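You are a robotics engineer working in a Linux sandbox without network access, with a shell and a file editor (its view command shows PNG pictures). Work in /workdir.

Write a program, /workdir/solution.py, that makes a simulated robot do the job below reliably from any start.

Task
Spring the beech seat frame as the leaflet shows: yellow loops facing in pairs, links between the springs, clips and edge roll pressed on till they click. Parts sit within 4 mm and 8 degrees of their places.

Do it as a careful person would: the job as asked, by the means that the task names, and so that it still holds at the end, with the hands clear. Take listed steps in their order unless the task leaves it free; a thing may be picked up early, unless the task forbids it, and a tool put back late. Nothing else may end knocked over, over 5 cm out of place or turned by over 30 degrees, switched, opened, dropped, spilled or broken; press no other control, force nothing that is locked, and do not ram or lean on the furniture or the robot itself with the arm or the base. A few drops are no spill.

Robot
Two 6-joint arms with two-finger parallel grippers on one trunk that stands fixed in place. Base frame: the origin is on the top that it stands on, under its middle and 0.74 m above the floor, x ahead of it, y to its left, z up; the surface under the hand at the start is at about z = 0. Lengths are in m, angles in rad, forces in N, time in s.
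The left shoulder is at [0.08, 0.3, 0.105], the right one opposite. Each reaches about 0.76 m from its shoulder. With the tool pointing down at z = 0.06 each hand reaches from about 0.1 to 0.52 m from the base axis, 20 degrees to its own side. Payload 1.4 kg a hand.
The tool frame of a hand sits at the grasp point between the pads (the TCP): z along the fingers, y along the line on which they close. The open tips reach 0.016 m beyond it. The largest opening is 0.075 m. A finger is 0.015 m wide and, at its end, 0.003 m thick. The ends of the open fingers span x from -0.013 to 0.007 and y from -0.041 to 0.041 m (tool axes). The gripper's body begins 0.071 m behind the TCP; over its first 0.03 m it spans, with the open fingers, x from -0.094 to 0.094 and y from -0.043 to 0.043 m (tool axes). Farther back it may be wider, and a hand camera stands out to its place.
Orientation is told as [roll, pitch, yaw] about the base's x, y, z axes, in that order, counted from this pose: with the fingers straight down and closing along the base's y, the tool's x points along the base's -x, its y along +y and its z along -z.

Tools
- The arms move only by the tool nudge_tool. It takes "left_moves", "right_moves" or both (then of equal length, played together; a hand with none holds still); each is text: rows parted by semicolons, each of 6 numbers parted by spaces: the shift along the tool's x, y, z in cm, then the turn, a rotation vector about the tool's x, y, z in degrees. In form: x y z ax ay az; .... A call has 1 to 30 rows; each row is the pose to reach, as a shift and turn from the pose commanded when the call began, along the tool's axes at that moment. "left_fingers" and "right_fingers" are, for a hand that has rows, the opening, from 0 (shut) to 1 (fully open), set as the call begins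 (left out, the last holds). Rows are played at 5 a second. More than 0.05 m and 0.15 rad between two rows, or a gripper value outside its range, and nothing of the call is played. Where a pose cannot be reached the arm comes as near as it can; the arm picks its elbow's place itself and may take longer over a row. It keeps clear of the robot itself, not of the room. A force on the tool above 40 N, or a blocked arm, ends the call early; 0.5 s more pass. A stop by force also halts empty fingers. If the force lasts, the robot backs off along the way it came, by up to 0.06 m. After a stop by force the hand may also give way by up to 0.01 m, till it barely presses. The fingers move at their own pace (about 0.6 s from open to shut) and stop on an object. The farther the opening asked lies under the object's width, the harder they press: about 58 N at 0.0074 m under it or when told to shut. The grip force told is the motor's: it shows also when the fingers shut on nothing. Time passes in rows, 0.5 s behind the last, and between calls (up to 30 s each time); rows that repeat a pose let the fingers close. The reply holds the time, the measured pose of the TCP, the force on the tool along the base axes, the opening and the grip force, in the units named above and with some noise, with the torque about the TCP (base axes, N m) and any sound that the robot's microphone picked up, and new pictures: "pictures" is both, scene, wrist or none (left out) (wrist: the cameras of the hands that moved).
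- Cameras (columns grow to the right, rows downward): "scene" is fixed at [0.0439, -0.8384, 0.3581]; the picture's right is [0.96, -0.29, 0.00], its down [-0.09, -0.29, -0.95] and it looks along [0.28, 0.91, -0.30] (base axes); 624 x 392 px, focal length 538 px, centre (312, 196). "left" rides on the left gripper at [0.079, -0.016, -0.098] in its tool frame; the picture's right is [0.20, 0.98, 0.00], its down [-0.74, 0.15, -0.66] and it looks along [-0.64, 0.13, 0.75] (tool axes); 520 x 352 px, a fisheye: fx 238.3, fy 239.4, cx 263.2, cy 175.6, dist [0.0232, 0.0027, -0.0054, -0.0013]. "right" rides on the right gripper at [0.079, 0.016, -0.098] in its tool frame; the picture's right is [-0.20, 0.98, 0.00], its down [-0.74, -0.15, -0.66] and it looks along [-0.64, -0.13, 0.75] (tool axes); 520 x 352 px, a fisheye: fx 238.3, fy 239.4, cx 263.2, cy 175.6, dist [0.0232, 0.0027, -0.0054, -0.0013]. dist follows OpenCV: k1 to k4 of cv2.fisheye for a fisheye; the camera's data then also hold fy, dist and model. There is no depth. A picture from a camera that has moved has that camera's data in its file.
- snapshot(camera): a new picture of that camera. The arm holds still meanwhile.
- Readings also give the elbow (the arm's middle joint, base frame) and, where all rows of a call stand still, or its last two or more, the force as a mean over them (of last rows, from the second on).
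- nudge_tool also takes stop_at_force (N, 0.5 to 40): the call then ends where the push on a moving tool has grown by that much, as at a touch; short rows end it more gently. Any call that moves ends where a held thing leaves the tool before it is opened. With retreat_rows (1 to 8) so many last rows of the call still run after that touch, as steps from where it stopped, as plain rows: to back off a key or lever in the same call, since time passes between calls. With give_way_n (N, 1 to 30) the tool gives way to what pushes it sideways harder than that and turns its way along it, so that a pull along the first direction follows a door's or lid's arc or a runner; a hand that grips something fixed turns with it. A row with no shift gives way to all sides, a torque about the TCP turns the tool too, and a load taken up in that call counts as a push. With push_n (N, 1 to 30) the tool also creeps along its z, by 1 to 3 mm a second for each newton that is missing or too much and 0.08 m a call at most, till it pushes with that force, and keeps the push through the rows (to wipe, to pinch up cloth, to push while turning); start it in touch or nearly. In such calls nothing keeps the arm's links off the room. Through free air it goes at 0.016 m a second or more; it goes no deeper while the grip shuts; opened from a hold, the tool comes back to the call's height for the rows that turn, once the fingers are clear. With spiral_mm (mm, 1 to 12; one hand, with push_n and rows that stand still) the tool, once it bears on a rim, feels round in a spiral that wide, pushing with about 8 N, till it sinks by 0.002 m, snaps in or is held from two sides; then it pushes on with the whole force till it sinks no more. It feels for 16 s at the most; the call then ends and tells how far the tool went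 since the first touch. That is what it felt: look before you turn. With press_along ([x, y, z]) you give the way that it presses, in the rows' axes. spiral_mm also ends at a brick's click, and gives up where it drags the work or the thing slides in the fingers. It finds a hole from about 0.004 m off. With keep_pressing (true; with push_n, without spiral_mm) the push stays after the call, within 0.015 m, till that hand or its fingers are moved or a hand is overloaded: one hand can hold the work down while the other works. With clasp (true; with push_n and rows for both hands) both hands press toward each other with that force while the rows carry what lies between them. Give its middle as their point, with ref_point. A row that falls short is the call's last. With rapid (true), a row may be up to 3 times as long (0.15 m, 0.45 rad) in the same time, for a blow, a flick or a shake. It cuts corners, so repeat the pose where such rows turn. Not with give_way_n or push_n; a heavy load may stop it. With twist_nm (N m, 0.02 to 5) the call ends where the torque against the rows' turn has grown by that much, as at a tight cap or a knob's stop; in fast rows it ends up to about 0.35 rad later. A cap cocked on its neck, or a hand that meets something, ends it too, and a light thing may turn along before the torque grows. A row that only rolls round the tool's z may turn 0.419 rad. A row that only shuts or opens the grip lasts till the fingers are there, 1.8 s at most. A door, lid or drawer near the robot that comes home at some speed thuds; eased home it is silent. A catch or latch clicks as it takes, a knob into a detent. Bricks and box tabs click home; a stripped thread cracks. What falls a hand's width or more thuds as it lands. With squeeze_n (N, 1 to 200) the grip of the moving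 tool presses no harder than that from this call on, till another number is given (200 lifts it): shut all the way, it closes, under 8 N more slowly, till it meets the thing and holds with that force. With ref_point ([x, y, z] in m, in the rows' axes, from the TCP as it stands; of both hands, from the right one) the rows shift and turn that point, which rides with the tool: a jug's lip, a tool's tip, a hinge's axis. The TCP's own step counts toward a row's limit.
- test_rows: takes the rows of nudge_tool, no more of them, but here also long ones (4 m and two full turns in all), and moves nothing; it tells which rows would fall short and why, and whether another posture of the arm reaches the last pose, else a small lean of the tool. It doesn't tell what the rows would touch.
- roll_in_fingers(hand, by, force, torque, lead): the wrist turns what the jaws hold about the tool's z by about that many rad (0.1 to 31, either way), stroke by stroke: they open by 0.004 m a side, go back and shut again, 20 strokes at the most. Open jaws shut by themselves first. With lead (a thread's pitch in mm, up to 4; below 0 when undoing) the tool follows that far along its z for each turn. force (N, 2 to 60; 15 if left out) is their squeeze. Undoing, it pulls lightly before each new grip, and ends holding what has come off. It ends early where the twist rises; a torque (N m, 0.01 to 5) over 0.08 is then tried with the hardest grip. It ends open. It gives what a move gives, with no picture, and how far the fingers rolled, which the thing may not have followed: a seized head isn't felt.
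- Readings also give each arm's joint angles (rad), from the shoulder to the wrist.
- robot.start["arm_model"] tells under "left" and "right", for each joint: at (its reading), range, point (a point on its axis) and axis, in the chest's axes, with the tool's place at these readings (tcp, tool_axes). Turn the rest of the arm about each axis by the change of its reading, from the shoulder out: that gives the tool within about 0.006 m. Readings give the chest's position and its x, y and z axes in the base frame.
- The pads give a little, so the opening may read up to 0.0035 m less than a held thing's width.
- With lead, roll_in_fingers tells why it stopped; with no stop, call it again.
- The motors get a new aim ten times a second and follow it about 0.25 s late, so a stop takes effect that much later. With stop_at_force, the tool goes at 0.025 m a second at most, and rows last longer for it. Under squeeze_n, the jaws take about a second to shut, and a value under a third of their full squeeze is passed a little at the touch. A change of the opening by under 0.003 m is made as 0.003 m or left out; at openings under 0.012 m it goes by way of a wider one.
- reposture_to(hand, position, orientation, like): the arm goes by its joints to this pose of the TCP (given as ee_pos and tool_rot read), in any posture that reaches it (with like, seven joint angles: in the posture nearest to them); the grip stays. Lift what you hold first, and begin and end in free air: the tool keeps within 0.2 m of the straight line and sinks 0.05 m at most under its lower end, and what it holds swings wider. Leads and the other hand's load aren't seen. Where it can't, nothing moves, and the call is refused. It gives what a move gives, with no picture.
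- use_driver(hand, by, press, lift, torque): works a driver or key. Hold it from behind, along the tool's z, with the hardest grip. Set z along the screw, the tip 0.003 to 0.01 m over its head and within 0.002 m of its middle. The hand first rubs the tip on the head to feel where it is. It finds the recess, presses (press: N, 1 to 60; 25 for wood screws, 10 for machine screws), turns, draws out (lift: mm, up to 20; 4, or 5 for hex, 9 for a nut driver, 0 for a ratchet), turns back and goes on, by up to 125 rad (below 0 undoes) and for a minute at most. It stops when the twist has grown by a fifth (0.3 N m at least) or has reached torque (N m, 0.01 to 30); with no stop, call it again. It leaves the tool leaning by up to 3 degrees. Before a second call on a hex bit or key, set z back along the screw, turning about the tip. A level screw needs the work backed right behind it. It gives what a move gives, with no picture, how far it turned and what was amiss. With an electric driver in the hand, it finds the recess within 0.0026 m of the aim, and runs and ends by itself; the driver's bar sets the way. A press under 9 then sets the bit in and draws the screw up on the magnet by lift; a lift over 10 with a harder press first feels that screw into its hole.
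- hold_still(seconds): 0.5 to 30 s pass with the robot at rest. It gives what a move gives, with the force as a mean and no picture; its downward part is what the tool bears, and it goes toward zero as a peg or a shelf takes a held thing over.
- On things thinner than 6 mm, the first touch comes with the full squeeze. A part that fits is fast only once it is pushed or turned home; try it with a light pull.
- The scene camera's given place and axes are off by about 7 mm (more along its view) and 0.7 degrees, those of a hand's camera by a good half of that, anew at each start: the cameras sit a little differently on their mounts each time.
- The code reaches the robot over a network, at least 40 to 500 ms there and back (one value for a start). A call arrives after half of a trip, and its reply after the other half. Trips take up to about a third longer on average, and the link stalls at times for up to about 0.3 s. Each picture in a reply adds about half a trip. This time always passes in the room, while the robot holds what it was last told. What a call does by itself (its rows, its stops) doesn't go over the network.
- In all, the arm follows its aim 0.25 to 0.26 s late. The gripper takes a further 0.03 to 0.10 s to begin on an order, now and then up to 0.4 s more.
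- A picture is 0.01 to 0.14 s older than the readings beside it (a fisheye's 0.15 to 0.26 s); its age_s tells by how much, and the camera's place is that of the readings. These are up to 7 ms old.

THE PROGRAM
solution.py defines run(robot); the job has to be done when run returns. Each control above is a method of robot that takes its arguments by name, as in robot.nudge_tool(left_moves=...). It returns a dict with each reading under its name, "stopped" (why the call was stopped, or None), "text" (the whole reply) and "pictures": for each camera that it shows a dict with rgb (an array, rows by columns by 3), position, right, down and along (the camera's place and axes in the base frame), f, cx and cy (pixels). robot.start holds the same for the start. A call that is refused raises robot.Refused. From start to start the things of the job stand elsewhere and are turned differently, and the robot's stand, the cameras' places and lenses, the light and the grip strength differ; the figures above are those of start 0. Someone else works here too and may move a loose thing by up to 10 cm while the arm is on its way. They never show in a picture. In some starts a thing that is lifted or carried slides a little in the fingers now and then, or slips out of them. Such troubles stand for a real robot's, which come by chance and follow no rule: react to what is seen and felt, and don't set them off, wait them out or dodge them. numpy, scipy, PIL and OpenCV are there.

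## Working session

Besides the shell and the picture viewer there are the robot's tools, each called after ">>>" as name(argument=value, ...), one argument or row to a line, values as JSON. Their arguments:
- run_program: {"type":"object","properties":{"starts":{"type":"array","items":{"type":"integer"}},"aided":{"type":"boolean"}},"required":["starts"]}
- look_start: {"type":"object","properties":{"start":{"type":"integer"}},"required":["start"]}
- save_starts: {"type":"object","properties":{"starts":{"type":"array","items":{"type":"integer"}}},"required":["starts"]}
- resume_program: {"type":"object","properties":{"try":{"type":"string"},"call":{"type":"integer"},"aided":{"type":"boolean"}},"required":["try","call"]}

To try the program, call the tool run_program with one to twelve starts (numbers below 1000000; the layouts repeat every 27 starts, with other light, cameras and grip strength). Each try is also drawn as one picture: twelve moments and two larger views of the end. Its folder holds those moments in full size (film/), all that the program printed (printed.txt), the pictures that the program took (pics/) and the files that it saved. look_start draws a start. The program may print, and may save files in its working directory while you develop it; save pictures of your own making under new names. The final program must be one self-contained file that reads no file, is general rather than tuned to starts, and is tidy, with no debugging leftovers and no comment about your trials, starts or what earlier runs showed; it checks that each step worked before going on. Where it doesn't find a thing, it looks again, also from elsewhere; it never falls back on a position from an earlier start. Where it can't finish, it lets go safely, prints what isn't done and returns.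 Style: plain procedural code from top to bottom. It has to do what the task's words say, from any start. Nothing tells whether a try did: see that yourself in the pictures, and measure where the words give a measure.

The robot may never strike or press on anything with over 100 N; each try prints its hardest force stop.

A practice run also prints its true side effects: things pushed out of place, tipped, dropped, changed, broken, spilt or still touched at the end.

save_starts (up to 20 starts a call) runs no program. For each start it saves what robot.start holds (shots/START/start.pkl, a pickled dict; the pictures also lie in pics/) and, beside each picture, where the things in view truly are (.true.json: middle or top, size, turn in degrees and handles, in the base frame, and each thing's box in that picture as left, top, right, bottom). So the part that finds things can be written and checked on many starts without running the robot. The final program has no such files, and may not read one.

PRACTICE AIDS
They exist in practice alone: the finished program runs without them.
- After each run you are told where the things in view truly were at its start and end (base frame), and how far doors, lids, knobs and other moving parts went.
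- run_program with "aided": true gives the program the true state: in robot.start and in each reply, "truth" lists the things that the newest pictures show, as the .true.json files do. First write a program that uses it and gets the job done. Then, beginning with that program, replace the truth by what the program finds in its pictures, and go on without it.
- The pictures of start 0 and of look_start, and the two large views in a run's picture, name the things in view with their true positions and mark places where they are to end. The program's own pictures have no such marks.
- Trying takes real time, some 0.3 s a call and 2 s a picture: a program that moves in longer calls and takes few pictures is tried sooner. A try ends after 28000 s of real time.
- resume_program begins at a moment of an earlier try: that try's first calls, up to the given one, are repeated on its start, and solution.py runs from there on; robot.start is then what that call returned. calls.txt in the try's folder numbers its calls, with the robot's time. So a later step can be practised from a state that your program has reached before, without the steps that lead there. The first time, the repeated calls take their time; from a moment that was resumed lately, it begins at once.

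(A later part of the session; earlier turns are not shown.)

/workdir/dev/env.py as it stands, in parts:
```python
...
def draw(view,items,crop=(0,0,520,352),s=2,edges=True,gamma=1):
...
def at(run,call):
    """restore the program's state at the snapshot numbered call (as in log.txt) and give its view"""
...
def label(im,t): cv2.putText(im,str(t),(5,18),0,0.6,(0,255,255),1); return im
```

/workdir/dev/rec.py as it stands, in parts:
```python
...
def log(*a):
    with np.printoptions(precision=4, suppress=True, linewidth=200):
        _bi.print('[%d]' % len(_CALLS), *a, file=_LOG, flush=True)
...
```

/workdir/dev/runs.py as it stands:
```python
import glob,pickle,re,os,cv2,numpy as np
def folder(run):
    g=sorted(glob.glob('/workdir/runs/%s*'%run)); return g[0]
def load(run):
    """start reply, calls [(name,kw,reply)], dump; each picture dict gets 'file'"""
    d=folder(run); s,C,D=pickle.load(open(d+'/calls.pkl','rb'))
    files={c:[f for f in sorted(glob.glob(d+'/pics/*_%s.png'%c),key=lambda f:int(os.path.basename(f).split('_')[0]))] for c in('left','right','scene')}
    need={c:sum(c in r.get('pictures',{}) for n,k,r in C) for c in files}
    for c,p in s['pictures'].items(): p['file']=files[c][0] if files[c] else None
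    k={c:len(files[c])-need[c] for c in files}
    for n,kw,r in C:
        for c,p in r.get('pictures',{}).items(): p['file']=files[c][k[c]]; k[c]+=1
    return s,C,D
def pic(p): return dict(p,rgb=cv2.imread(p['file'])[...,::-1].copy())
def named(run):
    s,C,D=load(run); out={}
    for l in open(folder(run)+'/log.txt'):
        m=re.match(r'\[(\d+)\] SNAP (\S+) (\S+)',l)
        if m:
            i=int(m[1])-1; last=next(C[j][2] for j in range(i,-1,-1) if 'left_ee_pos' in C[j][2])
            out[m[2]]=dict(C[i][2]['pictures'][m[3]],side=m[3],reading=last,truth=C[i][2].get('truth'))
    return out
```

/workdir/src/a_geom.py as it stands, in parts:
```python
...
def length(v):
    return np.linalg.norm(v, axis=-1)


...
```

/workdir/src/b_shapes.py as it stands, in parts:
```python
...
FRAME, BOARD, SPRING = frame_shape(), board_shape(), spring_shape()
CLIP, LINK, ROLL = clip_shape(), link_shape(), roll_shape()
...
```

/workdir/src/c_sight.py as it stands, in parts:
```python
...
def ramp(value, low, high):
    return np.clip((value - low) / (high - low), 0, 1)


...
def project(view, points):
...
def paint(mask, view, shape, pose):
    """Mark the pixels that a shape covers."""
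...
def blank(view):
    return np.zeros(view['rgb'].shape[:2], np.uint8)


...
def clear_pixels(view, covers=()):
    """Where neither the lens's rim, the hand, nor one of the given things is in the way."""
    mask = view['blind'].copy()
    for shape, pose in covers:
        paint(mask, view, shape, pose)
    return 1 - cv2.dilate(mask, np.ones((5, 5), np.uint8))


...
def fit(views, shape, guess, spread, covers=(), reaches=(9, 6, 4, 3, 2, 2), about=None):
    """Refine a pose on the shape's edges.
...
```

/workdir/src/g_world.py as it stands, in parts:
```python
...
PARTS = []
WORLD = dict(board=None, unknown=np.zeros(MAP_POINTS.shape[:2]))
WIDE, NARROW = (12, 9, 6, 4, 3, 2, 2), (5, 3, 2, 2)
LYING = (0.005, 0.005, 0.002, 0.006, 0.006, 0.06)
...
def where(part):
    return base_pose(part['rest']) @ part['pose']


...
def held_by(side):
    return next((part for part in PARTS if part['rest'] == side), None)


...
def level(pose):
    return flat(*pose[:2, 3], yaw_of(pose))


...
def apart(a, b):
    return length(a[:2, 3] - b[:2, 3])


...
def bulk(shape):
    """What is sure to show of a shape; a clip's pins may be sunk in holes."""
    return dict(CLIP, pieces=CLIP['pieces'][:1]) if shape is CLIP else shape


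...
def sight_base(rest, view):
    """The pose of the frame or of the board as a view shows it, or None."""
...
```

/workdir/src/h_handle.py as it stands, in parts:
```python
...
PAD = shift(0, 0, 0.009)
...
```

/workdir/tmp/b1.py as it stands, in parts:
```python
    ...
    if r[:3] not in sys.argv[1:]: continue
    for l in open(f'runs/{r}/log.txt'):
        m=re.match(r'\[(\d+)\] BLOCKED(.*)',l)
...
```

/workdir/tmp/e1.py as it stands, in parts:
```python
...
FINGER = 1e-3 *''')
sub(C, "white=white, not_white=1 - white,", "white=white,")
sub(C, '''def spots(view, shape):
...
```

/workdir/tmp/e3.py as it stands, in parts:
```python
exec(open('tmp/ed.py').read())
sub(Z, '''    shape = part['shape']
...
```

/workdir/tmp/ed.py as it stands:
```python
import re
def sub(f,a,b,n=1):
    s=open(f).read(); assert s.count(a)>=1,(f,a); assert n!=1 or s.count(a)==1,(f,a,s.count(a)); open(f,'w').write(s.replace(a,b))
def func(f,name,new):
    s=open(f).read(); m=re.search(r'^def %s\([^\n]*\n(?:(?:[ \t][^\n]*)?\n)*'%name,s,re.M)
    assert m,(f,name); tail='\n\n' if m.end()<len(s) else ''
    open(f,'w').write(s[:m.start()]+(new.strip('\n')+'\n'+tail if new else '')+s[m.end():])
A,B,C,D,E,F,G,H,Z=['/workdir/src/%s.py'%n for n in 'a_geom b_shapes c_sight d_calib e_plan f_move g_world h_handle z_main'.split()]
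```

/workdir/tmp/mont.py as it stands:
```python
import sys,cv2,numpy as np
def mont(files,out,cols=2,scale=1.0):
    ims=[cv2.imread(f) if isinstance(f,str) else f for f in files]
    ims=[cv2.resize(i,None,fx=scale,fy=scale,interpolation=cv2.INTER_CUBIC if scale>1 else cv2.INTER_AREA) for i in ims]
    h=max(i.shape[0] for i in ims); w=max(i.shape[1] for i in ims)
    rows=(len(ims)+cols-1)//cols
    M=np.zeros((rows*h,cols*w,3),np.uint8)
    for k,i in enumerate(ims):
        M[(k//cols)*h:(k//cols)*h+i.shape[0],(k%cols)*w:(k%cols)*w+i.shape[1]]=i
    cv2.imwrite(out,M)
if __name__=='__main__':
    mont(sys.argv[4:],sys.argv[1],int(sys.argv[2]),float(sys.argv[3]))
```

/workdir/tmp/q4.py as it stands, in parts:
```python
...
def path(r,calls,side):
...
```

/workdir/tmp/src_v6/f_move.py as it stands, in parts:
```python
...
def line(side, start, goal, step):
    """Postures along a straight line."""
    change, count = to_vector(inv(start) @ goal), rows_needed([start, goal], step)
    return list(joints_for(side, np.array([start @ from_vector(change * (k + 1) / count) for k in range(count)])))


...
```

>>> run_program(
  starts=[0,1,3,4,8,9,12,26],
)

```text
start 0: the program ran to its end; ended at 1268 s after 485 calls; force stops 0; side effects: none; picture: runs/031_start0/film.png
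truly, at the start (base frame, m): beech seat frame middle [0.32, 0.131, 0.022], turned 102.0 degrees; zigzag spring middle [0.255, 0.474, 0.01], turned -8.0 degrees; zigzag spring middle [0.339, 0.472, 0.01], turned 0.0 degrees; zigzag spring middle [0.431, 0.491, 0.01], turned -179.0 degrees; zigzag spring middle [0.503, 0.458, 0.01], turned -2.0 degrees; spring link middle [0.356, -0.218, 0.01], turned -91.0 degrees; spring link middle [0.413, -0.17, 0.01], turned -102.0 degrees; spring link middle [0.471, -0.177, 0.01], turned -76.0 degrees; spring link middle [0.548, -0.21, 0.01], turned 174.0 degrees; spring clip middle [0.242, -0.203, 0.019], turned -91.0 degrees; spring clip middle [0.241, -0.249, 0.019], turned -91.0 degrees; spring clip middle [0.24, -0.295, 0.019], turned -91.0 degrees; spring clip middle [0.24, -0.341, 0.019], turned -91.0 degrees; spring clip middle [0.298, -0.204, 0.019], turned -91.0 degrees; spring clip middle [0.297, -0.25, 0.019], turned -91.0 degrees; spring clip middle [0.296, -0.296, 0.019], turned -91.0 degrees
truly, at the end (base frame, m): beech seat frame middle [0.32, 0.131, 0.022], turned 102.0 degrees; zigzag spring middle [0.304, 0.159, 0.038], turned 102.0 degrees; zigzag spring middle [0.316, 0.099, 0.038], turned -78.0 degrees; zigzag spring middle [0.33, 0.038, 0.038], turned 102.0 degrees; zigzag spring middle [0.291, 0.219, 0.038], turned -78.0 degrees; spring link middle [0.356, -0.218, 0.01], turned -91.0 degrees; spring link middle [0.413, -0.17, 0.01], turned -102.0 degrees; spring link middle [0.471, -0.177, 0.01], turned -76.0 degrees; spring link middle [0.548, -0.21, 0.01], turned 174.0 degrees; spring clip middle [0.412, 0.182, 0.031], turned -78.0 degrees; spring clip middle [0.432, 0.06, 0.044], turned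 -78.0 degrees; spring clip middle [0.24, -0.295, 0.019], turned -92.0 degrees; spring clip middle [0.416, 0.123, 0.043], turned -78.0 degrees; spring clip middle [0.399, 0.242, 0.031], turned -78.0 degrees; spring clip middle [0.183, 0.198, 0.031], turned -78.0 degrees; spring clip middle [0.296, -0.297, 0.019], turned -91.0 degrees
Not done: the clip at x = -0.093, y = 0.110 on the frame.
Not done: the clip at x = -0.031, y = 0.110 on the frame.
Not done: the clip at x = 0.031, y = 0.110 on the frame.
Not done: the link at x = -0.062, y = 0.000 on the frame.
Not done: the link at x = 0.062, y = 0.000 on the frame.
Not done: the link at x = 0.000, y = -0.025 on the frame.
Not done: the link at x = 0.000, y = 0.025 on the frame.
Not done: the edge roll at x = 0.000, y = -0.146 on the frame.
Not done: a clip or the edge roll is in its place but has not been heard to click.

start 1: the program ran to its end; ended at 1616 s after 517 calls; force stops 0; side effects: none; picture: runs/031_start1/film.png
truly, at the start (base frame, m): beech seat frame middle [0.319, 0.194, 0.022], turned 0.0 degrees; zigzag spring middle [0.142, 0.558, 0.01], turned -28.0 degrees; zigzag spring middle [0.318, 0.569, 0.01], turned -30.0 degrees; zigzag spring middle [0.435, 0.607, 0.01], turned 0.0 degrees; zigzag spring middle [0.557, 0.591, 0.01], turned -5.0 degrees; spring link middle [0.427, -0.071, 0.01], turned 103.0 degrees; spring link middle [0.443, -0.211, 0.01], turned -123.0 degrees; spring link middle [0.566, -0.114, 0.01], turned 27.0 degrees; spring link middle [0.489, -0.097, 0.01], turned -86.0 degrees; spring clip middle [0.209, -0.061, 0.019], turned -79.0 degrees; spring clip middle [0.218, -0.106, 0.019], turned -79.0 degrees; spring clip middle [0.227, -0.151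, 0.019], turned -79.0 degrees; spring clip middle [0.236, -0.196, 0.019], turned -79.0 degrees; spring clip middle [0.264, -0.05, 0.019], turned -79.0 degrees; spring clip middle [0.273, -0.095, 0.019], turned -79.0 degrees; spring clip middle [0.282, -0.14, 0.019], turned -79.0 degrees
truly, at the end (base frame, m): beech seat frame middle [0.319, 0.194, 0.022], turned 0.0 degrees; zigzag spring middle [0.225, 0.205, 0.038], turned 0.0 degrees; zigzag spring middle [0.35, 0.204, 0.038], turned 0.0 degrees; zigzag spring middle [0.288, 0.204, 0.038], turned 179.0 degrees; zigzag spring middle [0.412, 0.203, 0.038], turned -180.0 degrees; spring link middle [0.427, -0.071, 0.01], turned 103.0 degrees; spring link middle [0.443, -0.211, 0.01], turned -123.0 degrees; spring link middle [0.489, -0.097, 0.01], turned -86.0 degrees; spring clip middle [0.209, -0.061, 0.019], turned -79.0 degrees; spring clip middle [0.218, -0.106, 0.019], turned -79.0 degrees; spring clip middle [0.227, -0.151, 0.019], turned -79.0 degrees; spring clip middle [0.236, -0.196, 0.019], turned -79.0 degrees; spring clip middle [0.264, -0.05, 0.019], turned -79.0 degrees; spring clip middle [0.273, -0.095, 0.019], turned -79.0 degrees; spring clip middle [0.285, -0.149, 0.028], turned -92.0 degrees; spring clip middle [0.291, -0.186, 0.019], turned -79.0 degrees
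Not done: the clip at x = -0.093, y = -0.110 on the frame.
Not done: the clip at x = -0.093, y = 0.110 on the frame.
Not done: the clip at x = -0.031, y = -0.110 on the frame.
Not done: the clip at x = -0.031, y = 0.110 on the frame.
Not done: the clip at x = 0.031, y = -0.110 on the frame.
Not done: the clip at x = 0.031, y = 0.110 on the frame.
Not done: the clip at x = 0.093, y = -0.110 on the frame.
Not done: the clip at x = 0.093, y = 0.110 on the frame.
Not done: the link at x = -0.062, y = 0.000 on the frame.
Not done: the link at x = 0.062, y = 0.000 on the frame.
Not done: the link at x = 0.000, y = -0.025 on the frame.
Not done: the link at x = 0.000, y = 0.025 on the frame.
Not done: the edge roll at x = 0.000, y = -0.146 on the frame.

start 3: the program ran to its end; ended at 1812 s after 675 calls; force stops 0; side effects: none; picture: runs/031_start3/film.png
truly, at the start (base frame, m): beech seat frame middle [0.345, 0.027, 0.022], turned -91.0 degrees; zigzag spring middle [0.153, 0.339, 0.01], turned 0.0 degrees; zigzag spring middle [0.299, 0.374, 0.01], turned 12.0 degrees; zigzag spring middle [0.397, 0.348, 0.01], turned -5.0 degrees; zigzag spring middle [0.498, 0.416, 0.01], turned 8.0 degrees; spring link middle [0.367, -0.301, 0.01], turned 156.0 degrees; spring link middle [0.555, -0.373, 0.01], turned -88.0 degrees; spring link middle [0.596, -0.237, 0.01], turned -85.0 degrees; spring link middle [0.493, -0.283, 0.01], turned -68.0 degrees; spring clip middle [0.208, -0.269, 0.019], turned -111.0 degrees; spring clip middle [0.192, -0.312, 0.019], turned -111.0 degrees; spring clip middle [0.176, -0.355, 0.019], turned -111.0 degrees; spring clip middle [0.159, -0.398, 0.019], turned -111.0 degrees; spring clip middle [0.261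, -0.289, 0.019], turned -111.0 degrees; spring clip middle [0.244, -0.332, 0.019], turned -111.0 degrees; spring clip middle [0.228, -0.375, 0.019], turned -111.0 degrees
truly, at the end (base frame, m): beech seat frame middle [0.344, 0.027, 0.022], turned -91.0 degrees; zigzag spring middle [0.353, 0.056, 0.038], turned 89.0 degrees; zigzag spring middle [0.355, -0.005, 0.038], turned -90.0 degrees; zigzag spring middle [0.357, 0.118, 0.038], turned -91.0 degrees; zigzag spring middle [0.353, -0.067, 0.038], turned 89.0 degrees; spring link middle [0.367, -0.301, 0.01], turned 156.0 degrees; spring link middle [0.555, -0.373, 0.01], turned -88.0 degrees; spring link middle [0.596, -0.237, 0.01], turned -85.0 degrees; spring link middle [0.493, -0.283, 0.01], turned -68.0 degrees; spring clip middle [0.202, -0.418, 0.028], turned 38.0 degrees; spring clip middle [0.244, 0.059, 0.031], turned 89.0 degrees; spring clip middle [0.244, -0.003, 0.031], turned 89.0 degrees; spring clip middle [0.261, -0.29, 0.019], turned -112.0 degrees; spring clip middle [0.465, 0.057, 0.031], turned -91.0 degrees; spring clip middle [0.228, -0.322, 0.028], turned 123.0 degrees; spring clip middle [0.464, -0.005, 0.031], turned 89.0 degrees
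Not done: the clip at x = -0.093, y = 0.110 on the frame.
Not done: the clip at x = 0.093, y = -0.110 on the frame.
Not done: the clip at x = 0.093, y = 0.110 on the frame.
Not done: the link at x = -0.062, y = 0.000 on the frame.
Not done: the link at x = 0.062, y = 0.000 on the frame.
Not done: the link at x = 0.000, y = -0.025 on the frame.
Not done: the link at x = 0.000, y = 0.025 on the frame.
Not done: the edge roll at x = 0.000, y = -0.146 on the frame.

start 4: the program ran to its end; ended at 2189 s after 759 calls; force stops 0; side effects: none; picture: runs/031_start4/film.png
truly, at the start (base frame, m): beech seat frame middle [0.393, 0.124, 0.022], turned -3.0 degrees; zigzag spring middle [0.252, 0.439, 0.01], turned -7.0 degrees; zigzag spring middle [0.339, 0.417, 0.01], turned -4.0 degrees; zigzag spring middle [0.421, 0.419, 0.01], turned -2.0 degrees; zigzag spring middle [0.588, 0.502, 0.01], turned 13.0 degrees; spring link middle [0.416, -0.241, 0.01], turned -54.0 degrees; spring link middle [0.399, -0.354, 0.01], turned -122.0 degrees; spring link middle [0.618, -0.207, 0.01], turned 148.0 degrees; spring link middle [0.547, -0.286, 0.01], turned -77.0 degrees; spring clip middle [0.195, -0.245, 0.019], turned -71.0 degrees; spring clip middle [0.21, -0.288, 0.019], turned -71.0 degrees; spring clip middle [0.225, -0.332, 0.019], turned -71.0 degrees; spring clip middle [0.24, -0.375, 0.019], turned -71.0 degrees; spring clip middle [0.248, -0.226, 0.019], turned -71.0 degrees; spring clip middle [0.263, -0.27, 0.019], turned -71.0 degrees; spring clip middle [0.278, -0.313, 0.019], turned -71.0 degrees
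truly, at the end (base frame, m): beech seat frame middle [0.393, 0.124, 0.022], turned -3.0 degrees; zigzag spring middle [0.301, 0.139, 0.038], turned -3.0 degrees; zigzag spring middle [0.488, 0.131, 0.038], turned 177.0 degrees; zigzag spring middle [0.425, 0.133, 0.038], turned -2.0 degrees; zigzag spring middle [0.363, 0.136, 0.038], turned 177.0 degrees; spring link middle [0.416, -0.241, 0.01], turned -54.0 degrees; spring link middle [0.399, -0.354, 0.01], turned -122.0 degrees; spring link middle [0.618, -0.207, 0.01], turned 148.0 degrees; spring link middle [0.547, -0.286, 0.01], turned -77.0 degrees; spring clip middle [0.43, 0.243, 0.031], turned -3.0 degrees; spring clip middle [0.111, -0.305, 0.008], turned -97.0 degrees; spring clip middle [0.481, 0.02, 0.031], turned -3.0 degrees; spring clip middle [0.295, 0.029, 0.031], turned -3.0 degrees; spring clip middle [0.368, 0.246, 0.031], turned 178.0 degrees; spring clip middle [0.306, 0.249, 0.031], turned -3.0 degrees; spring clip middle [0.419, 0.023, 0.031], turned -3.0 degrees
Not done: the clip at x = 0.093, y = 0.110 on the frame.
Not done: the link at x = -0.062, y = 0.000 on the frame.
Not done: the link at x = 0.062, y = 0.000 on the frame.
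Not done: the link at x = 0.000, y = -0.025 on the frame.
Not done: the link at x = 0.000, y = 0.025 on the frame.
Not done: the edge roll at x = 0.000, y = -0.146 on the frame.

start 8: the program ran to its end; ended at 2372 s after 902 calls; force stops 0; side effects: none; picture: runs/031_start8/film.png
truly, at the start (base frame, m): beech seat frame middle [0.308, 0.037, 0.022], turned -84.0 degrees; zigzag spring middle [0.238, 0.393, 0.01], turned 15.0 degrees; zigzag spring middle [0.344, 0.386, 0.01], turned 3.0 degrees; zigzag spring middle [0.419, 0.365, 0.01], turned 0.0 degrees; zigzag spring middle [0.523, 0.351, 0.01], turned -7.0 degrees; spring link middle [0.446, -0.305, 0.01], turned -97.0 degrees; spring link middle [0.375, -0.411, 0.01], turned 108.0 degrees; spring link middle [0.397, -0.289, 0.01], turned -112.0 degrees; spring link middle [0.519, -0.388, 0.01], turned -77.0 degrees; spring clip middle [0.213, -0.276, 0.019], turned -116.0 degrees; spring clip middle [0.193, -0.317, 0.019], turned -116.0 degrees; spring clip middle [0.172, -0.358, 0.019], turned -116.0 degrees; spring clip middle [0.152, -0.4, 0.019], turned -116.0 degrees; spring clip middle [0.263, -0.301, 0.019], turned -116.0 degrees; spring clip middle [0.243, -0.342, 0.019], turned -116.0 degrees; spring clip middle [0.223, -0.383, 0.019], turned -116.0 degrees
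truly, at the end (base frame, m): beech seat frame middle [0.308, 0.037, 0.022], turned -84.0 degrees; zigzag spring middle [0.307, 0.131, 0.038], turned -84.0 degrees; zigzag spring middle [0.328, -0.055, 0.038], turned 96.0 degrees; zigzag spring middle [0.32, 0.007, 0.038], turned -84.0 degrees; zigzag spring middle [0.316, 0.068, 0.038], turned 96.0 degrees; spring link middle [0.446, -0.305, 0.01], turned -97.0 degrees; spring link middle [0.375, -0.411, 0.01], turned 108.0 degrees; spring link middle [0.397, -0.289, 0.01], turned -112.0 degrees; spring link middle [0.519, -0.388, 0.01], turned -77.0 degrees; spring clip middle [0.417, 0.142, 0.031], turned -83.0 degrees; spring clip middle [0.198, 0.119, 0.031], turned 97.0 degrees; spring clip middle [0.203, 0.057, 0.045], turned 96.0 degrees; spring clip middle [0.218, -0.066, 0.031], turned -84.0 degrees; spring clip middle [0.211, -0.005, 0.031], turned -83.0 degrees; edge roll middle [0.382, -0.206, 0.013], turned 1.0 degrees; clip block middle [0.208, -0.351, 0.01], turned -116.0 degrees
Not done: the clip at x = -0.031, y = 0.110 on the frame.
Not done: the link at x = -0.062, y = 0.000 on the frame.
Not done: the link at x = 0.062, y = 0.000 on the frame.
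Not done: the link at x = 0.000, y = -0.025 on the frame.
Not done: the link at x = 0.000, y = 0.025 on the frame.
Not done: the edge roll at x = 0.000, y = -0.146 on the frame.
Not done: a clip or the edge roll is in its place but has not been heard to click.

start 9: the program ran to its end; ended at 1211 s after 435 calls; force stops 0; side effects: none; picture: runs/031_start9/film.png
truly, at the start (base frame, m): beech seat frame middle [0.39, -0.184, 0.022], turned 95.0 degrees; zigzag spring middle [0.141, 0.053, 0.01], turned 24.0 degrees; zigzag spring middle [0.269, 0.174, 0.01], turned 0.0 degrees; zigzag spring middle [0.337, 0.129, 0.01], turned 0.0 degrees; zigzag spring middle [0.449, 0.168, 0.01], turned 16.0 degrees; spring link middle [0.402, -0.487, 0.01], turned -118.0 degrees; spring link middle [0.4, -0.632, 0.01], turned -80.0 degrees; spring link middle [0.479, -0.486, 0.01], turned -85.0 degrees; spring link middle [0.553, -0.509, 0.01], turned -60.0 degrees; spring clip middle [0.258, -0.515, 0.019], turned -117.0 degrees; spring clip middle [0.237, -0.556, 0.019], turned -117.0 degrees; spring clip middle [0.216, -0.597, 0.019], turned -117.0 degrees; spring clip middle [0.329, -0.499, 0.019], turned -117.0 degrees; spring clip middle [0.308, -0.54, 0.019], turned -117.0 degrees; spring clip middle [0.287, -0.581, 0.019], turned -117.0 degrees; spring clip middle [0.266, -0.622, 0.019], turned -117.0 degrees
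truly, at the end (base frame, m): beech seat frame middle [0.39, -0.184, 0.022], turned 95.0 degrees; zigzag spring middle [0.381, -0.216, 0.038], turned -85.0 degrees; zigzag spring middle [0.388, -0.277, 0.038], turned 95.0 degrees; zigzag spring middle [0.376, -0.155, 0.038], turned 95.0 degrees; zigzag spring middle [0.373, -0.092, 0.038], turned -85.0 degrees; spring link middle [0.402, -0.487, 0.01], turned -118.0 degrees; spring link middle [0.4, -0.632, 0.01], turned -80.0 degrees; spring link middle [0.479, -0.486, 0.01], turned -85.0 degrees; spring link middle [0.553, -0.509, 0.01], turned -60.0 degrees; spring clip middle [0.267, -0.163, 0.031], turned 97.0 degrees; spring clip middle [0.258, -0.515, 0.019], turned -117.0 degrees; spring clip middle [0.237, -0.556, 0.019], turned -117.0 degrees; spring clip middle [0.217, -0.597, 0.019], turned -117.0 degrees; spring clip middle [0.482, -0.083, 0.031], turned -85.0 degrees; spring clip middle [0.253, -0.5, 0.033], turned -107.0 degrees; spring clip middle [0.487, -0.145, 0.031], turned -85.0 degrees
Not done: the clip at x = -0.093, y = -0.110 on the frame.
Not done: the clip at x = -0.093, y = 0.110 on the frame.
Not done: the clip at x = -0.031, y = 0.110 on the frame.
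Not done: the clip at x = 0.093, y = 0.110 on the frame.
Not done: the link at x = -0.062, y = 0.000 on the frame.
Not done: the link at x = 0.062, y = 0.000 on the frame.
Not done: the link at x = 0.000, y = -0.025 on the frame.
Not done: the link at x = 0.000, y = 0.025 on the frame.
Not done: the edge roll at x = 0.000, y = -0.146 on the frame.

start 12: the program ran to its end; ended at 1651 s after 532 calls; force stops 0; side effects: none; picture: runs/031_start12/film.png
truly, at the start (base frame, m): beech seat frame middle [0.317, 0.186, 0.022], turned -80.0 degrees; zigzag spring middle [0.217, 0.534, 0.01], turned 11.0 degrees; zigzag spring middle [0.319, 0.554, 0.01], turned 9.0 degrees; zigzag spring middle [0.419, 0.509, 0.01], turned -1.0 degrees; zigzag spring middle [0.574, 0.513, 0.01], turned 37.0 degrees; spring link middle [0.533, -0.107, 0.01], turned -81.0 degrees; spring link middle [0.387, -0.237, 0.01], turned -117.0 degrees; spring link middle [0.397, -0.146, 0.01], turned -63.0 degrees; spring link middle [0.514, -0.229, 0.01], turned -118.0 degrees; spring clip middle [0.248, -0.104, 0.019], turned -118.0 degrees; spring clip middle [0.226, -0.145, 0.019], turned -118.0 degrees; spring clip middle [0.204, -0.185, 0.019], turned -118.0 degrees; spring clip middle [0.183, -0.226, 0.019], turned -118.0 degrees; spring clip middle [0.297, -0.13, 0.019], turned -118.0 degrees; spring clip middle [0.275, -0.171, 0.019], turned -118.0 degrees; spring clip middle [0.254, -0.212, 0.019], turned -118.0 degrees
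truly, at the end (base frame, m): beech seat frame middle [0.317, 0.186, 0.022], turned -80.0 degrees; zigzag spring middle [0.31, 0.279, 0.038], turned -80.0 degrees; zigzag spring middle [0.332, 0.157, 0.038], turned -80.0 degrees; zigzag spring middle [0.32, 0.217, 0.038], turned 100.0 degrees; zigzag spring middle [0.343, 0.096, 0.038], turned 100.0 degrees; spring link middle [0.387, -0.237, 0.01], turned -117.0 degrees; spring link middle [0.397, -0.146, 0.01], turned -63.0 degrees; spring link middle [0.514, -0.229, 0.01], turned -118.0 degrees; spring clip middle [0.201, 0.26, 0.031], turned -79.0 degrees; spring clip middle [0.331, -0.179, 0.016], turned -78.0 degrees; spring clip middle [0.451, 0.116, 0.031], turned 102.0 degrees; spring clip middle [0.212, 0.199, 0.031], turned -80.0 degrees; spring clip middle [0.418, 0.299, 0.031], turned -80.0 degrees; spring clip middle [0.44, 0.177, 0.031], turned -80.0 degrees; spring clip middle [0.223, 0.138, 0.031], turned 100.0 degrees; edge roll middle [0.333, -0.034, 0.013], turned -1.0 degrees
Not done: the clip at x = -0.031, y = 0.110 on the frame.
Not done: the link at x = -0.062, y = 0.000 on the frame.
Not done: the link at x = 0.062, y = 0.000 on the frame.
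Not done: the link at x = 0.000, y = -0.025 on the frame.
Not done: the link at x = 0.000, y = 0.025 on the frame.
Not done: the edge roll at x = 0.000, y = -0.146 on the frame.

start 26: the program ran to its end; ended at 1531 s after 572 calls; force stops 0; side effects: none; picture: runs/031_start26/film.png
truly, at the start (base frame, m): beech seat frame middle [0.309, 0.076, 0.022], turned -84.0 degrees; zigzag spring middle [0.199, 0.403, 0.01], turned -5.0 degrees; zigzag spring middle [0.284, 0.4, 0.01], turned 4.0 degrees; zigzag spring middle [0.356, 0.434, 0.01], turned 2.0 degrees; zigzag spring middle [0.439, 0.406, 0.01], turned 7.0 degrees; spring link middle [0.343, -0.262, 0.01], turned -84.0 degrees; spring link middle [0.367, -0.363, 0.01], turned -59.0 degrees; spring link middle [0.437, -0.249, 0.01], turned -78.0 degrees; spring link middle [0.497, -0.303, 0.01], turned -85.0 degrees; spring clip middle [0.165, -0.273, 0.019], turned -69.0 degrees; spring clip middle [0.182, -0.316, 0.019], turned -69.0 degrees; spring clip middle [0.198, -0.359, 0.019], turned -69.0 degrees; spring clip middle [0.215, -0.402, 0.019], turned -69.0 degrees; spring clip middle [0.217, -0.253, 0.019], turned -69.0 degrees; spring clip middle [0.252, -0.286, 0.019], turned -50.0 degrees; spring clip middle [0.251, -0.338, 0.019], turned -69.0 degrees
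truly, at the end (base frame, m): beech seat frame middle [0.269, 0.043, 0.022], turned -84.0 degrees; zigzag spring middle [0.283, 0.013, 0.038], turned -84.0 degrees; zigzag spring middle [0.269, 0.136, 0.038], turned -84.0 degrees; zigzag spring middle [0.29, -0.05, 0.038], turned 96.0 degrees; zigzag spring middle [0.276, 0.074, 0.038], turned 96.0 degrees; spring link middle [0.343, -0.262, 0.01], turned -84.0 degrees; spring link middle [0.367, -0.363, 0.01], turned -59.0 degrees; spring link middle [0.437, -0.249, 0.01], turned -78.0 degrees; spring link middle [0.497, -0.303, 0.01], turned -85.0 degrees; spring clip middle [0.399, -0.036, 0.031], turned -84.0 degrees; spring clip middle [0.242, -0.282, 0.028], turned -73.0 degrees; spring clip middle [0.385, 0.087, 0.031], turned -84.0 degrees; edge roll middle [0.414, -0.155, 0.013], turned 7.0 degrees; clip block middle [0.217, -0.327, 0.01], turned -69.0 degrees; turned leg middle [0.339, -0.801, 0.096], turned 90.0 degrees; glide block middle [0.25, -0.83, 0.009], turned -90.0 degrees
Not done: the clip at x = 0.031, y = 0.110 on the frame.
Not done: the link at x = -0.062, y = 0.000 on the frame.
Not done: the link at x = 0.062, y = 0.000 on the frame.
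Not done: the link at x = 0.000, y = -0.025 on the frame.
Not done: the link at x = 0.000, y = 0.025 on the frame.
Not done: the edge roll at x = 0.000, y = -0.146 on the frame.
```

```bash
cd /workdir
cat > tmp/dl.sh <<'E'
#!/bin/sh
# drop log
awk '/DROPTEST clip|FALLEN/{on=1} on' runs/$1/log.txt | grep -E "DROPTEST|FALLEN|=====|FAILED|NOT HOME|STUCK|BLOCKED|NOT THERE|heard: (snap|pop)|stopped|track clip" | sed -E 's/ +/ /g; s/\[ /[/g; s/ \]/]/g; s/ at \[[^]]*\]//; s/(===== clip|cost|width|TEXT) //g' | awk -v a=${2:-0} -v b=${3:-9999} '{n=substr($1,2)+0} n>=a && n<=b' | cut -c1-${W:-100}
E
sh tmp/dl.sh 031_start0 | head -60; echo; sh tmp/dl.sh 031_start1 | head -30
```

```text
[143] DROPTEST clip [0.2484 -0.2385 0.0605]
[145] PLACING FAILED
[159] FALLEN clip 0.57 0.38 [0.1931 -0.23 0.012] [0. 0. -1.] -0.03
[165] FALLEN clip 0.81 0.73 [0.2037 -0.2315 0.012] [0. 0. -1.] 0.0
[165] left 2.1 True 0.032 lean 30 [0.31 -0.199 -3.14] [0.093 -0.1103] 
[178] ['heard: snap'] None
[181] left 1.7 True 0.032 lean 25 [0.255 -0.199 -3.141] [0.031 -0.1103] 
[194] ['heard: snap'] None
[197] right 1.7 True 0.032 lean 25 [0.255 -0.337 -3.14] [0.093 0.1103] 
[206] DROPTEST clip [0.257 -0.3337 0.0908]
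[208] PLACING FAILED
[218] FALLEN clip 0.56 0.79 [0.2646 -0.3783 0.012] [0. 0. -1.] 2.86
[218] right 32.6 False 0.032 lean 0 [0.204 -0.231 0.] [-0.031 -0.1103] 
[221] track clip 0.83 45 1
[237] FALLEN clip 0.67 0.79 [0.2701 -0.2266 0.032] [0. 0. -1.] 1.01
[237] right 27.4 False 0.032 lean 0 [0.265 -0.378 0.] [-0.031 -0.1103] 
[240] track clip 0.57 30 6
[240] GRIP FAILED
[247] FALLEN clip 0.58 0.84 [0.2654 -0.3779 0.012] [0. 0. -1.] 2.86
[247] right 28.5 False 0.032 lean 5 [0.27 -0.227 0.] [-0.031 -0.1103] 
[249] track clip 0.94 50 2
[267] FALLEN clip 0.81 0.77 [0.2643 -0.2306 0.02] [0. 0. 1.] 0.76
[267] right 1.7 True 0.032 lean 25 [0.315 -0.245 3.139] [0.093 0.1103] 
[282] ['heard: snap'] None
[285] right 28.8 False 0.032 lean 0 [0.265 -0.378 0.] [-0.031 -0.1103] 
[290] track clip 0.55 29 5
[290] GRIP FAILED
[297] FALLEN clip 0.59 0.72 [0.2649 -0.3764 0.012] [0. 0. -1.] 2.83
[297] right 26.7 False 0.032 lean 0 [0.265 -0.376 0.] [-0.031 -0.1103] 
[299] track clip 0.58 31 6
[299] GRIP FAILED
[306] FALLEN clip 0.59 0.78 [0.2641 -0.3774 0.012] [0. 0. -1.] 2.84
[306] right 28.7 False 0.032 lean 0 [0.264 -0.377 0.] [-0.031 -0.1103] 
[308] track clip 0.57 30 5
[308] GRIP FAILED
[315] FALLEN clip 0.58 0.7 [0.2647 -0.3769 0.012] [0. 0. -1.] 2.87
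[315] right 26.6 False 0.032 lean 0 [0.265 -0.377 0.] [-0.031 -0.1103] 
[317] track clip 0.57 30 5
[317] GRIP FAILED
[323] FALLEN clip 0.58 0.77 [0.2641 -0.3769 0.012] [0. 0. -1.] 2.85
[323] right 27.1 False 0.032 lean 0 [0.264 -0.377 0.] [-0.031 -0.1103] 
[325] track clip 0.57 30 6
[325] GRIP FAILED
[331] FALLEN clip 0.61 0.77 [0.2645 -0.3768 0.012] [0. 0. -1.] 2.87
[331] right 26.3 False 0.032 lean 0 [0.264 -0.377 0.] [-0.031 -0.1103] 
[333] track clip 0.58 31 6
[333] GRIP FAILED
[339] FALLEN clip 0.59 0.71 [0.2646 -0.3759 0.012] [0. 0. -1.] 2.89
[339] right 28.8 False 0.032 lean 0 [0.265 -0.376 0.] [-0.031 -0.1103] 
[341] track clip 0.56 29 6
[341] GRIP FAILED
[347] FALLEN clip 0.6 0.78 [0.264 -0.3774 0.012] [0. 0. -1.] 2.85
[347] right 28.6 False 0.032 lean 0 [0.264 -0.377 0.] [-0.031 -0.1103] 
[349] track clip 0.57 30 5
[349] GRIP FAILED
[356] FALLEN clip 0.6 0.71 [0.2643 -0.3777 0.012] [0. 0. -1.] 2.83
[356] right 26.8 False 0.032 lean 0 [0.264 -0.378 0.] [-0.031 -0.1103] 
[358] track clip 0.6 32 5
[374] FALLEN clip 0.89 0.79 [0.3293 -0.1953 0.032] [0. 0. -1.] 1.37
[374] right 26.3 False 0.032 lean 0 [0.329 -0.195 0.] [-0.031 -0.1103] 

[159] DROPTEST clip [0.3083 -0.1906 0.0849]
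[161] PLACING FAILED
[174] FALLEN clip 0.74 0.62 [0.2886 -0.1443 0.0279] [0. 1. 0.] 0.01
[174] right 9.2 False 0.032 lean -45 [0.289 -0.144 0.006] [0.093 -0.1103] 
[176] track clip 0.45 27 2
[176] GRIP FAILED
[183] FALLEN clip 0.6 0.25 [0.3091 -0.664 0.012] [0. 0. -1.] 1.43
[189] FALLEN clip 0.81 0.68 [0.2887 -0.1446 0.0279] [0. 1. 0.] 0.04
[189] right 9.2 False 0.032 lean -45 [0.289 -0.145 0.031] [0.093 -0.1103] 
[192] track clip 0.45 27 3
[192] GRIP FAILED
[199] FALLEN clip 0.77 0.41 [0.2775 -0.1517 0.032] [0. 0. -1.] 0.03
[205] FALLEN clip 0.83 0.64 [0.2896 -0.1448 0.0279] [0. 1. 0.] 0.02
[205] right 9.2 False 0.032 lean -45 [0.29 -0.145 0.012] [0.093 -0.1103] 
[207] track clip 0.45 27 2
[207] GRIP FAILED
[214] FALLEN clip 0.61 0.36 [0.2818 -0.151 0.02] [0. 0. 1.] 0.12
[220] FALLEN clip 0.8 0.67 [0.2892 -0.1447 0.0279] [0. 1. 0.] 0.0
[220] right 9.2 False 0.032 lean -45 [0.289 -0.145 0.002] [0.093 -0.1103] 
[222] track clip 0.44 26 3
[222] GRIP FAILED
[229] FALLEN clip 0.6 0.37 [0.2811 -0.1513 0.032] [0. 0. -1.] 0.1
[235] FALLEN clip 0.79 0.71 [0.2891 -0.1445 0.0279] [0. 1. 0.] 0.04
[235] right 9.2 False 0.032 lean -45 [0.289 -0.144 0.029] [0.093 -0.1103] 
[238] track clip 0.45 27 3
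[238] GRIP FAILED
[245] FALLEN clip 0.68 0.35 [0.2854 -0.1483 0.0279] [0. 1. 0.] -0.04
[251] FALLEN clip 0.8 0.65 [0.2889 -0.1448 0.0279] [0. 1. 0.] 0.01
[251] right 9.2 False 0.032 lean -45 [0.289 -0.145 0.009] [0.093 -0.1103] 
[253] track clip 0.45 27 2
```

```bash
cd /workdir && cat > tmp/f4.py <<'E'
exec(open('/workdir/dev/env.py').read())
log=lambda *a:None
ims=[]
for a in sys.argv[1:]:
    r,cs=a.split(':')
    for c in cs.split(','):
        v=at('031_start'+r,int(c)); P=[p for p in PARTS if p.get('fallen') and p['rest']=='table']
        p=min(P,key=lambda p:length(where(p)[:3,3]-v['tool'][:3,3]))
        u,w=np.clip(project(v,where(p)[:3,3]).astype(int),53,(467,299))
        f=fit([v],CLIP,where(p),LYING,reaches=WIDE[1:],about=level(where(p)))
        ims.append(label(draw(v,[(CLIP,f['pose'])],s=3,crop=(u-53,w-53,u+53,w+53)),'%s:%s %.2f'%(r,c,f['share'])))
mont(ims,'tmp/m.png',4,1)
E
for s in 3 4 8 9 12 26; do echo "-- $s"; sh tmp/dl.sh 031_start$s | grep "track clip" | awk '{printf "%s%s ", $1, $4}'; echo; done; python3 tmp/f4.py 0:221,240,249,290,358 1:176,192
```

```text
-- 3
[192]0.77 [212]0.54 [222]0.37 [332]0.55 [342]0.67 [361]0.54 [426]1.0 [520]0.89 [545]0.89 [566]0.53 [575]0.89 [596]0.95 [614]0.93 [633]0.91 [637]0.98 [657]0.26 [667]0.64 
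-- 4
[342]0.88 [346]0.56 [397]0.84 [401]0.63 [459]0.55 [509]0.9 [631]0.75 [692]0.64 [696]0.64 [700]0.62 [705]0.97 
-- 8
[174]0.63 [245]0.96 [300]1.0 [355]0.89 [421]0.77 [522]0.84 [658]0.19 [724]0.19 [791]0.66 
-- 9
[159]0.92 [193]0.74 [214]1.0 [232]0.49 [241]0.49 [250]0.54 [259]0.83 [279]0.52 [290]0.62 [295]0.73 [362]0.32 [389]0.69 [394]0.35 [402]0.31 [410]0.32 [418]0.29 [426]0.39 [434]0.4 
-- 12
[174]0.89 [245]0.83 [265]0.59 [274]0.63 [364]0.22 
-- 26
[213]1.0 [278]0.42 [343]1.0 [411]1.0 [437]0.87 [456]1.0 [460]0.77 [486]0.6 [495]1.0 [513]0.47 [521]0.6 [530]0.62 [571]0.58 
```

View /workdir/tmp/m.png

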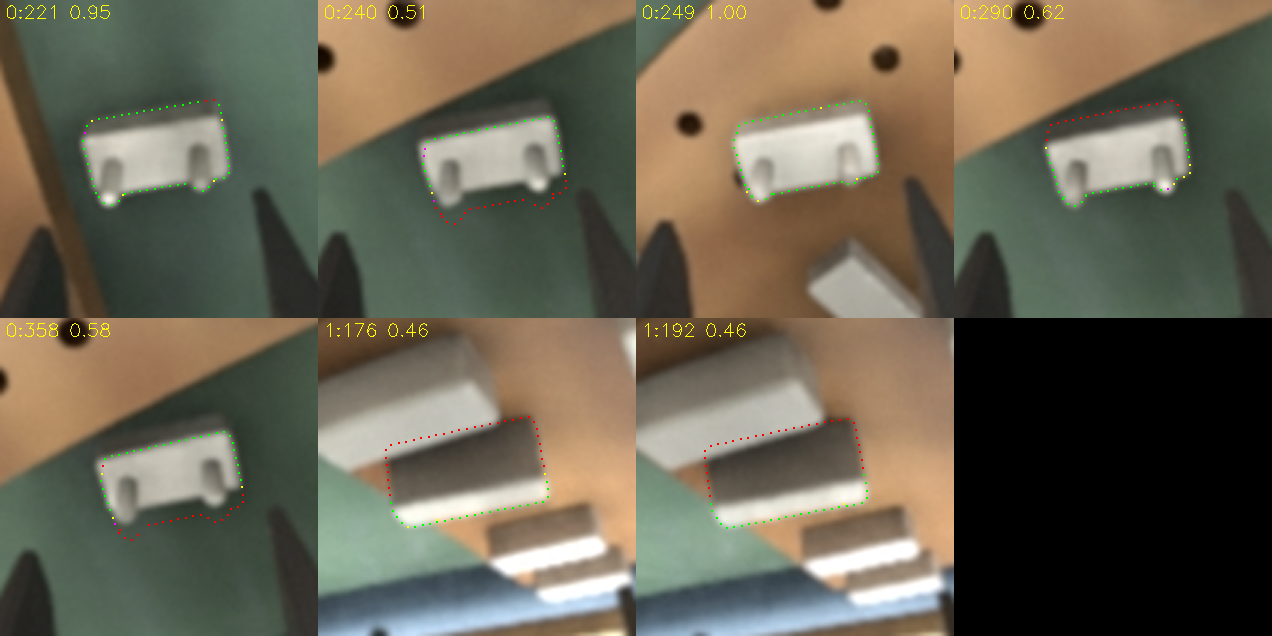

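```bash
cd /workdir && cat > tmp/f5.py <<'E'
exec(open('/workdir/dev/env.py').read())
import re
log=lambda *a:None
def hues(rgb):
    logs = np.log(cv2.GaussianBlur(rgb, (0, 0), 0.7) + 4)
    hue = np.dstack([logs[..., 0] - logs[..., 1], logs[..., 2] - logs[..., 1], logs[..., 1]])
    green = np.array([-0.19, -0.17, 4.7])
    for spread in (0.13, 0.08, 0.06):
        alike = (length(hue[..., :2] - green[:2]) < spread) & (hue[..., 2] > 3.6)
        if alike.sum() > 500: green = np.median(hue[alike], axis=0)
    return hue-green
out=[]
for r in sorted(glob.glob('runs/029*')+glob.glob('runs/028*')):
    r=os.path.basename(r); L=open(f'runs/{r}/log.txt').read()
    cs=[int(x) for x in re.findall(r'\[(\d+)\] track board 0\.[7-9]',L)][1:8:2]
    for c in cs:
        v=at(r,c); b=sight_base('board',v)
        if b is None: continue
        m=blank(v)
        for p in PARTS:
            if p['rest']=='board': paint(m,v,bulk(CLIP),b@p['pose'])
        bm=paint(blank(v),v,BOARD,b); k=np.ones((5,5),np.uint8); ok=clear_pixels(v)>0; h=hues(v['rgb'])
        near=cv2.dilate(bm,np.ones((31,31),np.uint8))
        out.append([h[x&ok] for x in (cv2.erode(m,k)>0,(cv2.erode(bm,k)>0)&(cv2.dilate(m,k)==0),(near>0)&(cv2.dilate(bm|m,k)==0))])
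pickle.dump(out,open('tmp/hues.pkl','wb'))
ims=[]
for ax in (lambda h:(h[:,0]-h[:,1],h[:,2]),lambda h:(h[:,0]+h[:,1],h[:,2])):
    im=np.zeros((450,600,3))
    for k in range(3):
        h=np.concatenate([o[k] for o in out]); x,y=ax(h)
        H,_,_=np.histogram2d(-y,x,bins=(150,200),range=((-1,2),(-.5,1.5))); H=np.log1p(H/H.sum()*2e5); im[...,(0,2,1)[k]]=cv2.resize(H/H.max()*330,(600,450),interpolation=0)
    im=np.clip(im,0,255).astype(np.uint8)
    for x in np.arange(-.5,1.5,.25): cv2.line(im,(int((x+.5)*300),0),(int((x+.5)*300),8),(255,255,255)); cv2.putText(im,'%.2f'%x,(int((x+.5)*300)-12,20),0,.35,(255,255,255))
    for y in np.arange(-1.5,1,.5): cv2.putText(im,'%.1f'%y,(0,int((1-y)*150)+4),0,.35,(255,255,255))
    ims.append(im)
cv2.imwrite('tmp/m.png',np.hstack(ims))
E
python3 tmp/f5.py
```

```text
(no output)
```

View /workdir/tmp/m.png

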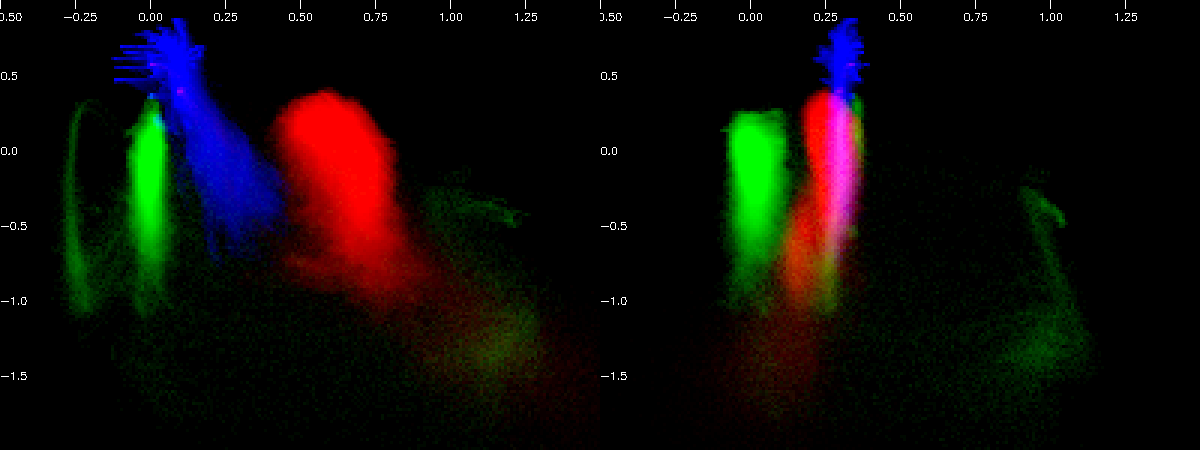

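```bash
cd /workdir && python3 - <<'E'
exec(open('tmp/ed.py').read())
sub(C, "white=white,", "white=white, pale=ramp(red - blue + 0.2 * light, 0.43, 0.28) * ramp(red + blue, 0.1, 0.22) * (1 - sky) * ramp(light, -1.3, -0.9),")
E
cat > tmp/f6.py <<'E'
exec(open('/workdir/dev/env.py').read())
import re
log=lambda *a:None
R={'board':[], 'held':[], 'sunk':[], 'boardfit':[]}
for r in sorted(glob.glob('runs/%s*'%sys.argv[1])):
    r=os.path.basename(r); L=open(f'runs/{r}/log.txt').read()
    for c in [int(x) for x in re.findall(r'\[(\d+)\] track board 0\.[5-9]',L)][0:9:3]:
        v=at(r,c); o=[]; b0=WORLD['board']
        b=sight_base('board',v)
        if b is None: continue
        for p in PARTS:
            if p['rest']=='board':
                f=[fit([v],dict(bulk(CLIP),colour=col),b@p['pose'],[0.0005]*3+[0.01]*3,reaches=NARROW) for col in('white','pale')]
                if f[0]['expected']>20: R['board'].append([x['share'] for x in f]+[apart(f[0]['pose'],f[1]['pose'])*1e3])
    for c,d in re.findall(r'\[(\d+)\] ALIGN depth (\S+)',L)[::2]:
        v=at(r,int(c)); p=held_by(v['side'])
        if p is None or p['shape'] is not CLIP: continue
        S=bulk(CLIP) if float(d)>2 else CLIP; T=v['tool']
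        f=[fit([v],dict(S,colour=col),T@p['gripped'],(0.0015,0.0005,0.0007,.008,0.02,0.008),reaches=NARROW,about=T@PAD) for col in('white','pale')]
        R['sunk' if float(d)>2 else 'held'].append([x['share'] for x in f]+[apart(f[0]['pose'],f[1]['pose'])*1e3])
for k,v in R.items():
    if v: print(k,len(v),'pct 2,10,50,90,98\n',np.percentile(v,[2,10,50,90,98],axis=0).T)
E
(python3 tmp/f6.py 028 > tmp/o1.txt & python3 tmp/f6.py 029 > tmp/o2.txt; wait); cat tmp/o1.txt tmp/o2.txt
```

```text
board 187 pct 2,10,50,90,98
 [[0.47 0.55 0.78 0.98 1.  ]
 [0.52 0.78 0.94 1.   1.  ]
 [0.   0.   0.04 0.11 0.14]]
held 62 pct 2,10,50,90,98
 [[0.49 0.61 0.83 0.95 1.  ]
 [0.53 0.59 0.8  0.94 0.99]
 [0.   0.01 0.05 0.17 1.66]]
sunk 60 pct 2,10,50,90,98
 [[0.64 0.72 0.94 1.   1.  ]
 [0.5  0.58 0.85 1.   1.  ]
 [0.   0.01 0.03 0.08 0.18]]
board 180 pct 2,10,50,90,98
 [[0.51 0.58 0.86 1.   1.  ]
 [0.71 0.84 0.95 1.   1.  ]
 [0.   0.   0.03 0.1  0.15]]
held 68 pct 2,10,50,90,98
 [[0.32 0.46 0.77 0.96 0.99]
 [0.25 0.48 0.82 0.94 0.99]
 [0.   0.01 0.04 0.11 0.78]]
sunk 51 pct 2,10,50,90,98
 [[0.49 0.65 0.92 1.   1.  ]
 [0.5  0.69 0.81 0.96 1.  ]
 [0.   0.01 0.03 0.12 0.22]]
```

```bash
cd /workdir && cat > tmp/f7.py <<'E'
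src=open('/workdir/tmp/f5.py').read(); exec(src[:src.index('out=[]')])
V=[None,(.2,.43,.28,-1.3,-.9),(.2,.38,.2,-1.3,-.9),(.3,.45,.25,-1.3,-.9),(.25,.42,.2,-1.1,-.7),(.15,.42,.17,-1.1,-.7),(.1,.42,.17,-1.0,-.6)]
def variants(v):
    red,blue,light=np.moveaxis(hues(v['rgb']),-1,0).astype(np.float32); c=v['colours']
    for k,p in enumerate(V): c['w%d'%k]=c['white'] if p is None else ramp(red-blue+p[0]*light,p[1],p[2])*ramp(red+blue,.1,.22)*(1-c['blue'])*ramp(light,p[3],p[4])
N=['w%d'%k for k in range(len(V))]; R={'board':[], 'held':[], 'sunk':[]}
for r in sorted(glob.glob('runs/%s*'%sys.argv[1])):
    r=os.path.basename(r); L=open(f'runs/{r}/log.txt').read()
    for c in [int(x) for x in re.findall(r'\[(\d+)\] track board 0\.[5-9]',L)][0:9:3]:
        v=at(r,c); variants(v); b=sight_base('board',v)
        if b is None: continue
        for p in PARTS[::2]:
            if p['rest']=='board':
                f=[fit([v],dict(bulk(CLIP),colour=col),b@p['pose'],[0.0005]*3+[0.01]*3,reaches=NARROW) for col in N]
                if f[0]['expected']>20: R['board'].append([x['share'] for x in f])
    for c,d in re.findall(r'\[(\d+)\] ALIGN depth (\S+)',L)[::2]:
        v=at(r,int(c)); p=held_by(v['side'])
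        if p is None or p['shape'] is not CLIP: continue
        variants(v); S=bulk(CLIP) if float(d)>2 else CLIP; T=v['tool']
        f=[fit([v],dict(S,colour=col),T@p['gripped'],(0.0015,0.0005,0.0007,.008,0.02,0.008),reaches=NARROW,about=T@PAD) for col in N]
        R['sunk' if float(d)>2 else 'held'].append([x['share'] for x in f])
pickle.dump(R,open('tmp/r%s.pkl'%sys.argv[1],'wb'))
E
(python3 tmp/f7.py 028 & python3 tmp/f7.py 029; wait); python3 - <<'E'
import pickle,numpy as np
np.set_printoptions(precision=2,suppress=True)
a,b=[pickle.load(open('/workdir/tmp/r%s.pkl'%k,'rb')) for k in('028','029')]
for k in a: print(k); print(np.percentile(a[k]+b[k],[2,10,50],axis=0))
E
```

```text
board
[[0.53 0.69 0.58 0.67 0.67 0.63 0.6 ]
 [0.56 0.81 0.72 0.81 0.81 0.77 0.71]
 [0.83 0.94 0.92 0.95 0.94 0.93 0.91]]
held
[[0.34 0.31 0.3  0.32 0.33 0.34 0.35]
 [0.52 0.55 0.48 0.5  0.52 0.52 0.54]
 [0.8  0.81 0.76 0.79 0.79 0.8  0.8 ]]
sunk
[[0.59 0.5  0.52 0.46 0.56 0.61 0.61]
 [0.68 0.59 0.63 0.57 0.65 0.71 0.72]
 [0.93 0.84 0.85 0.8  0.85 0.89 0.92]]
```

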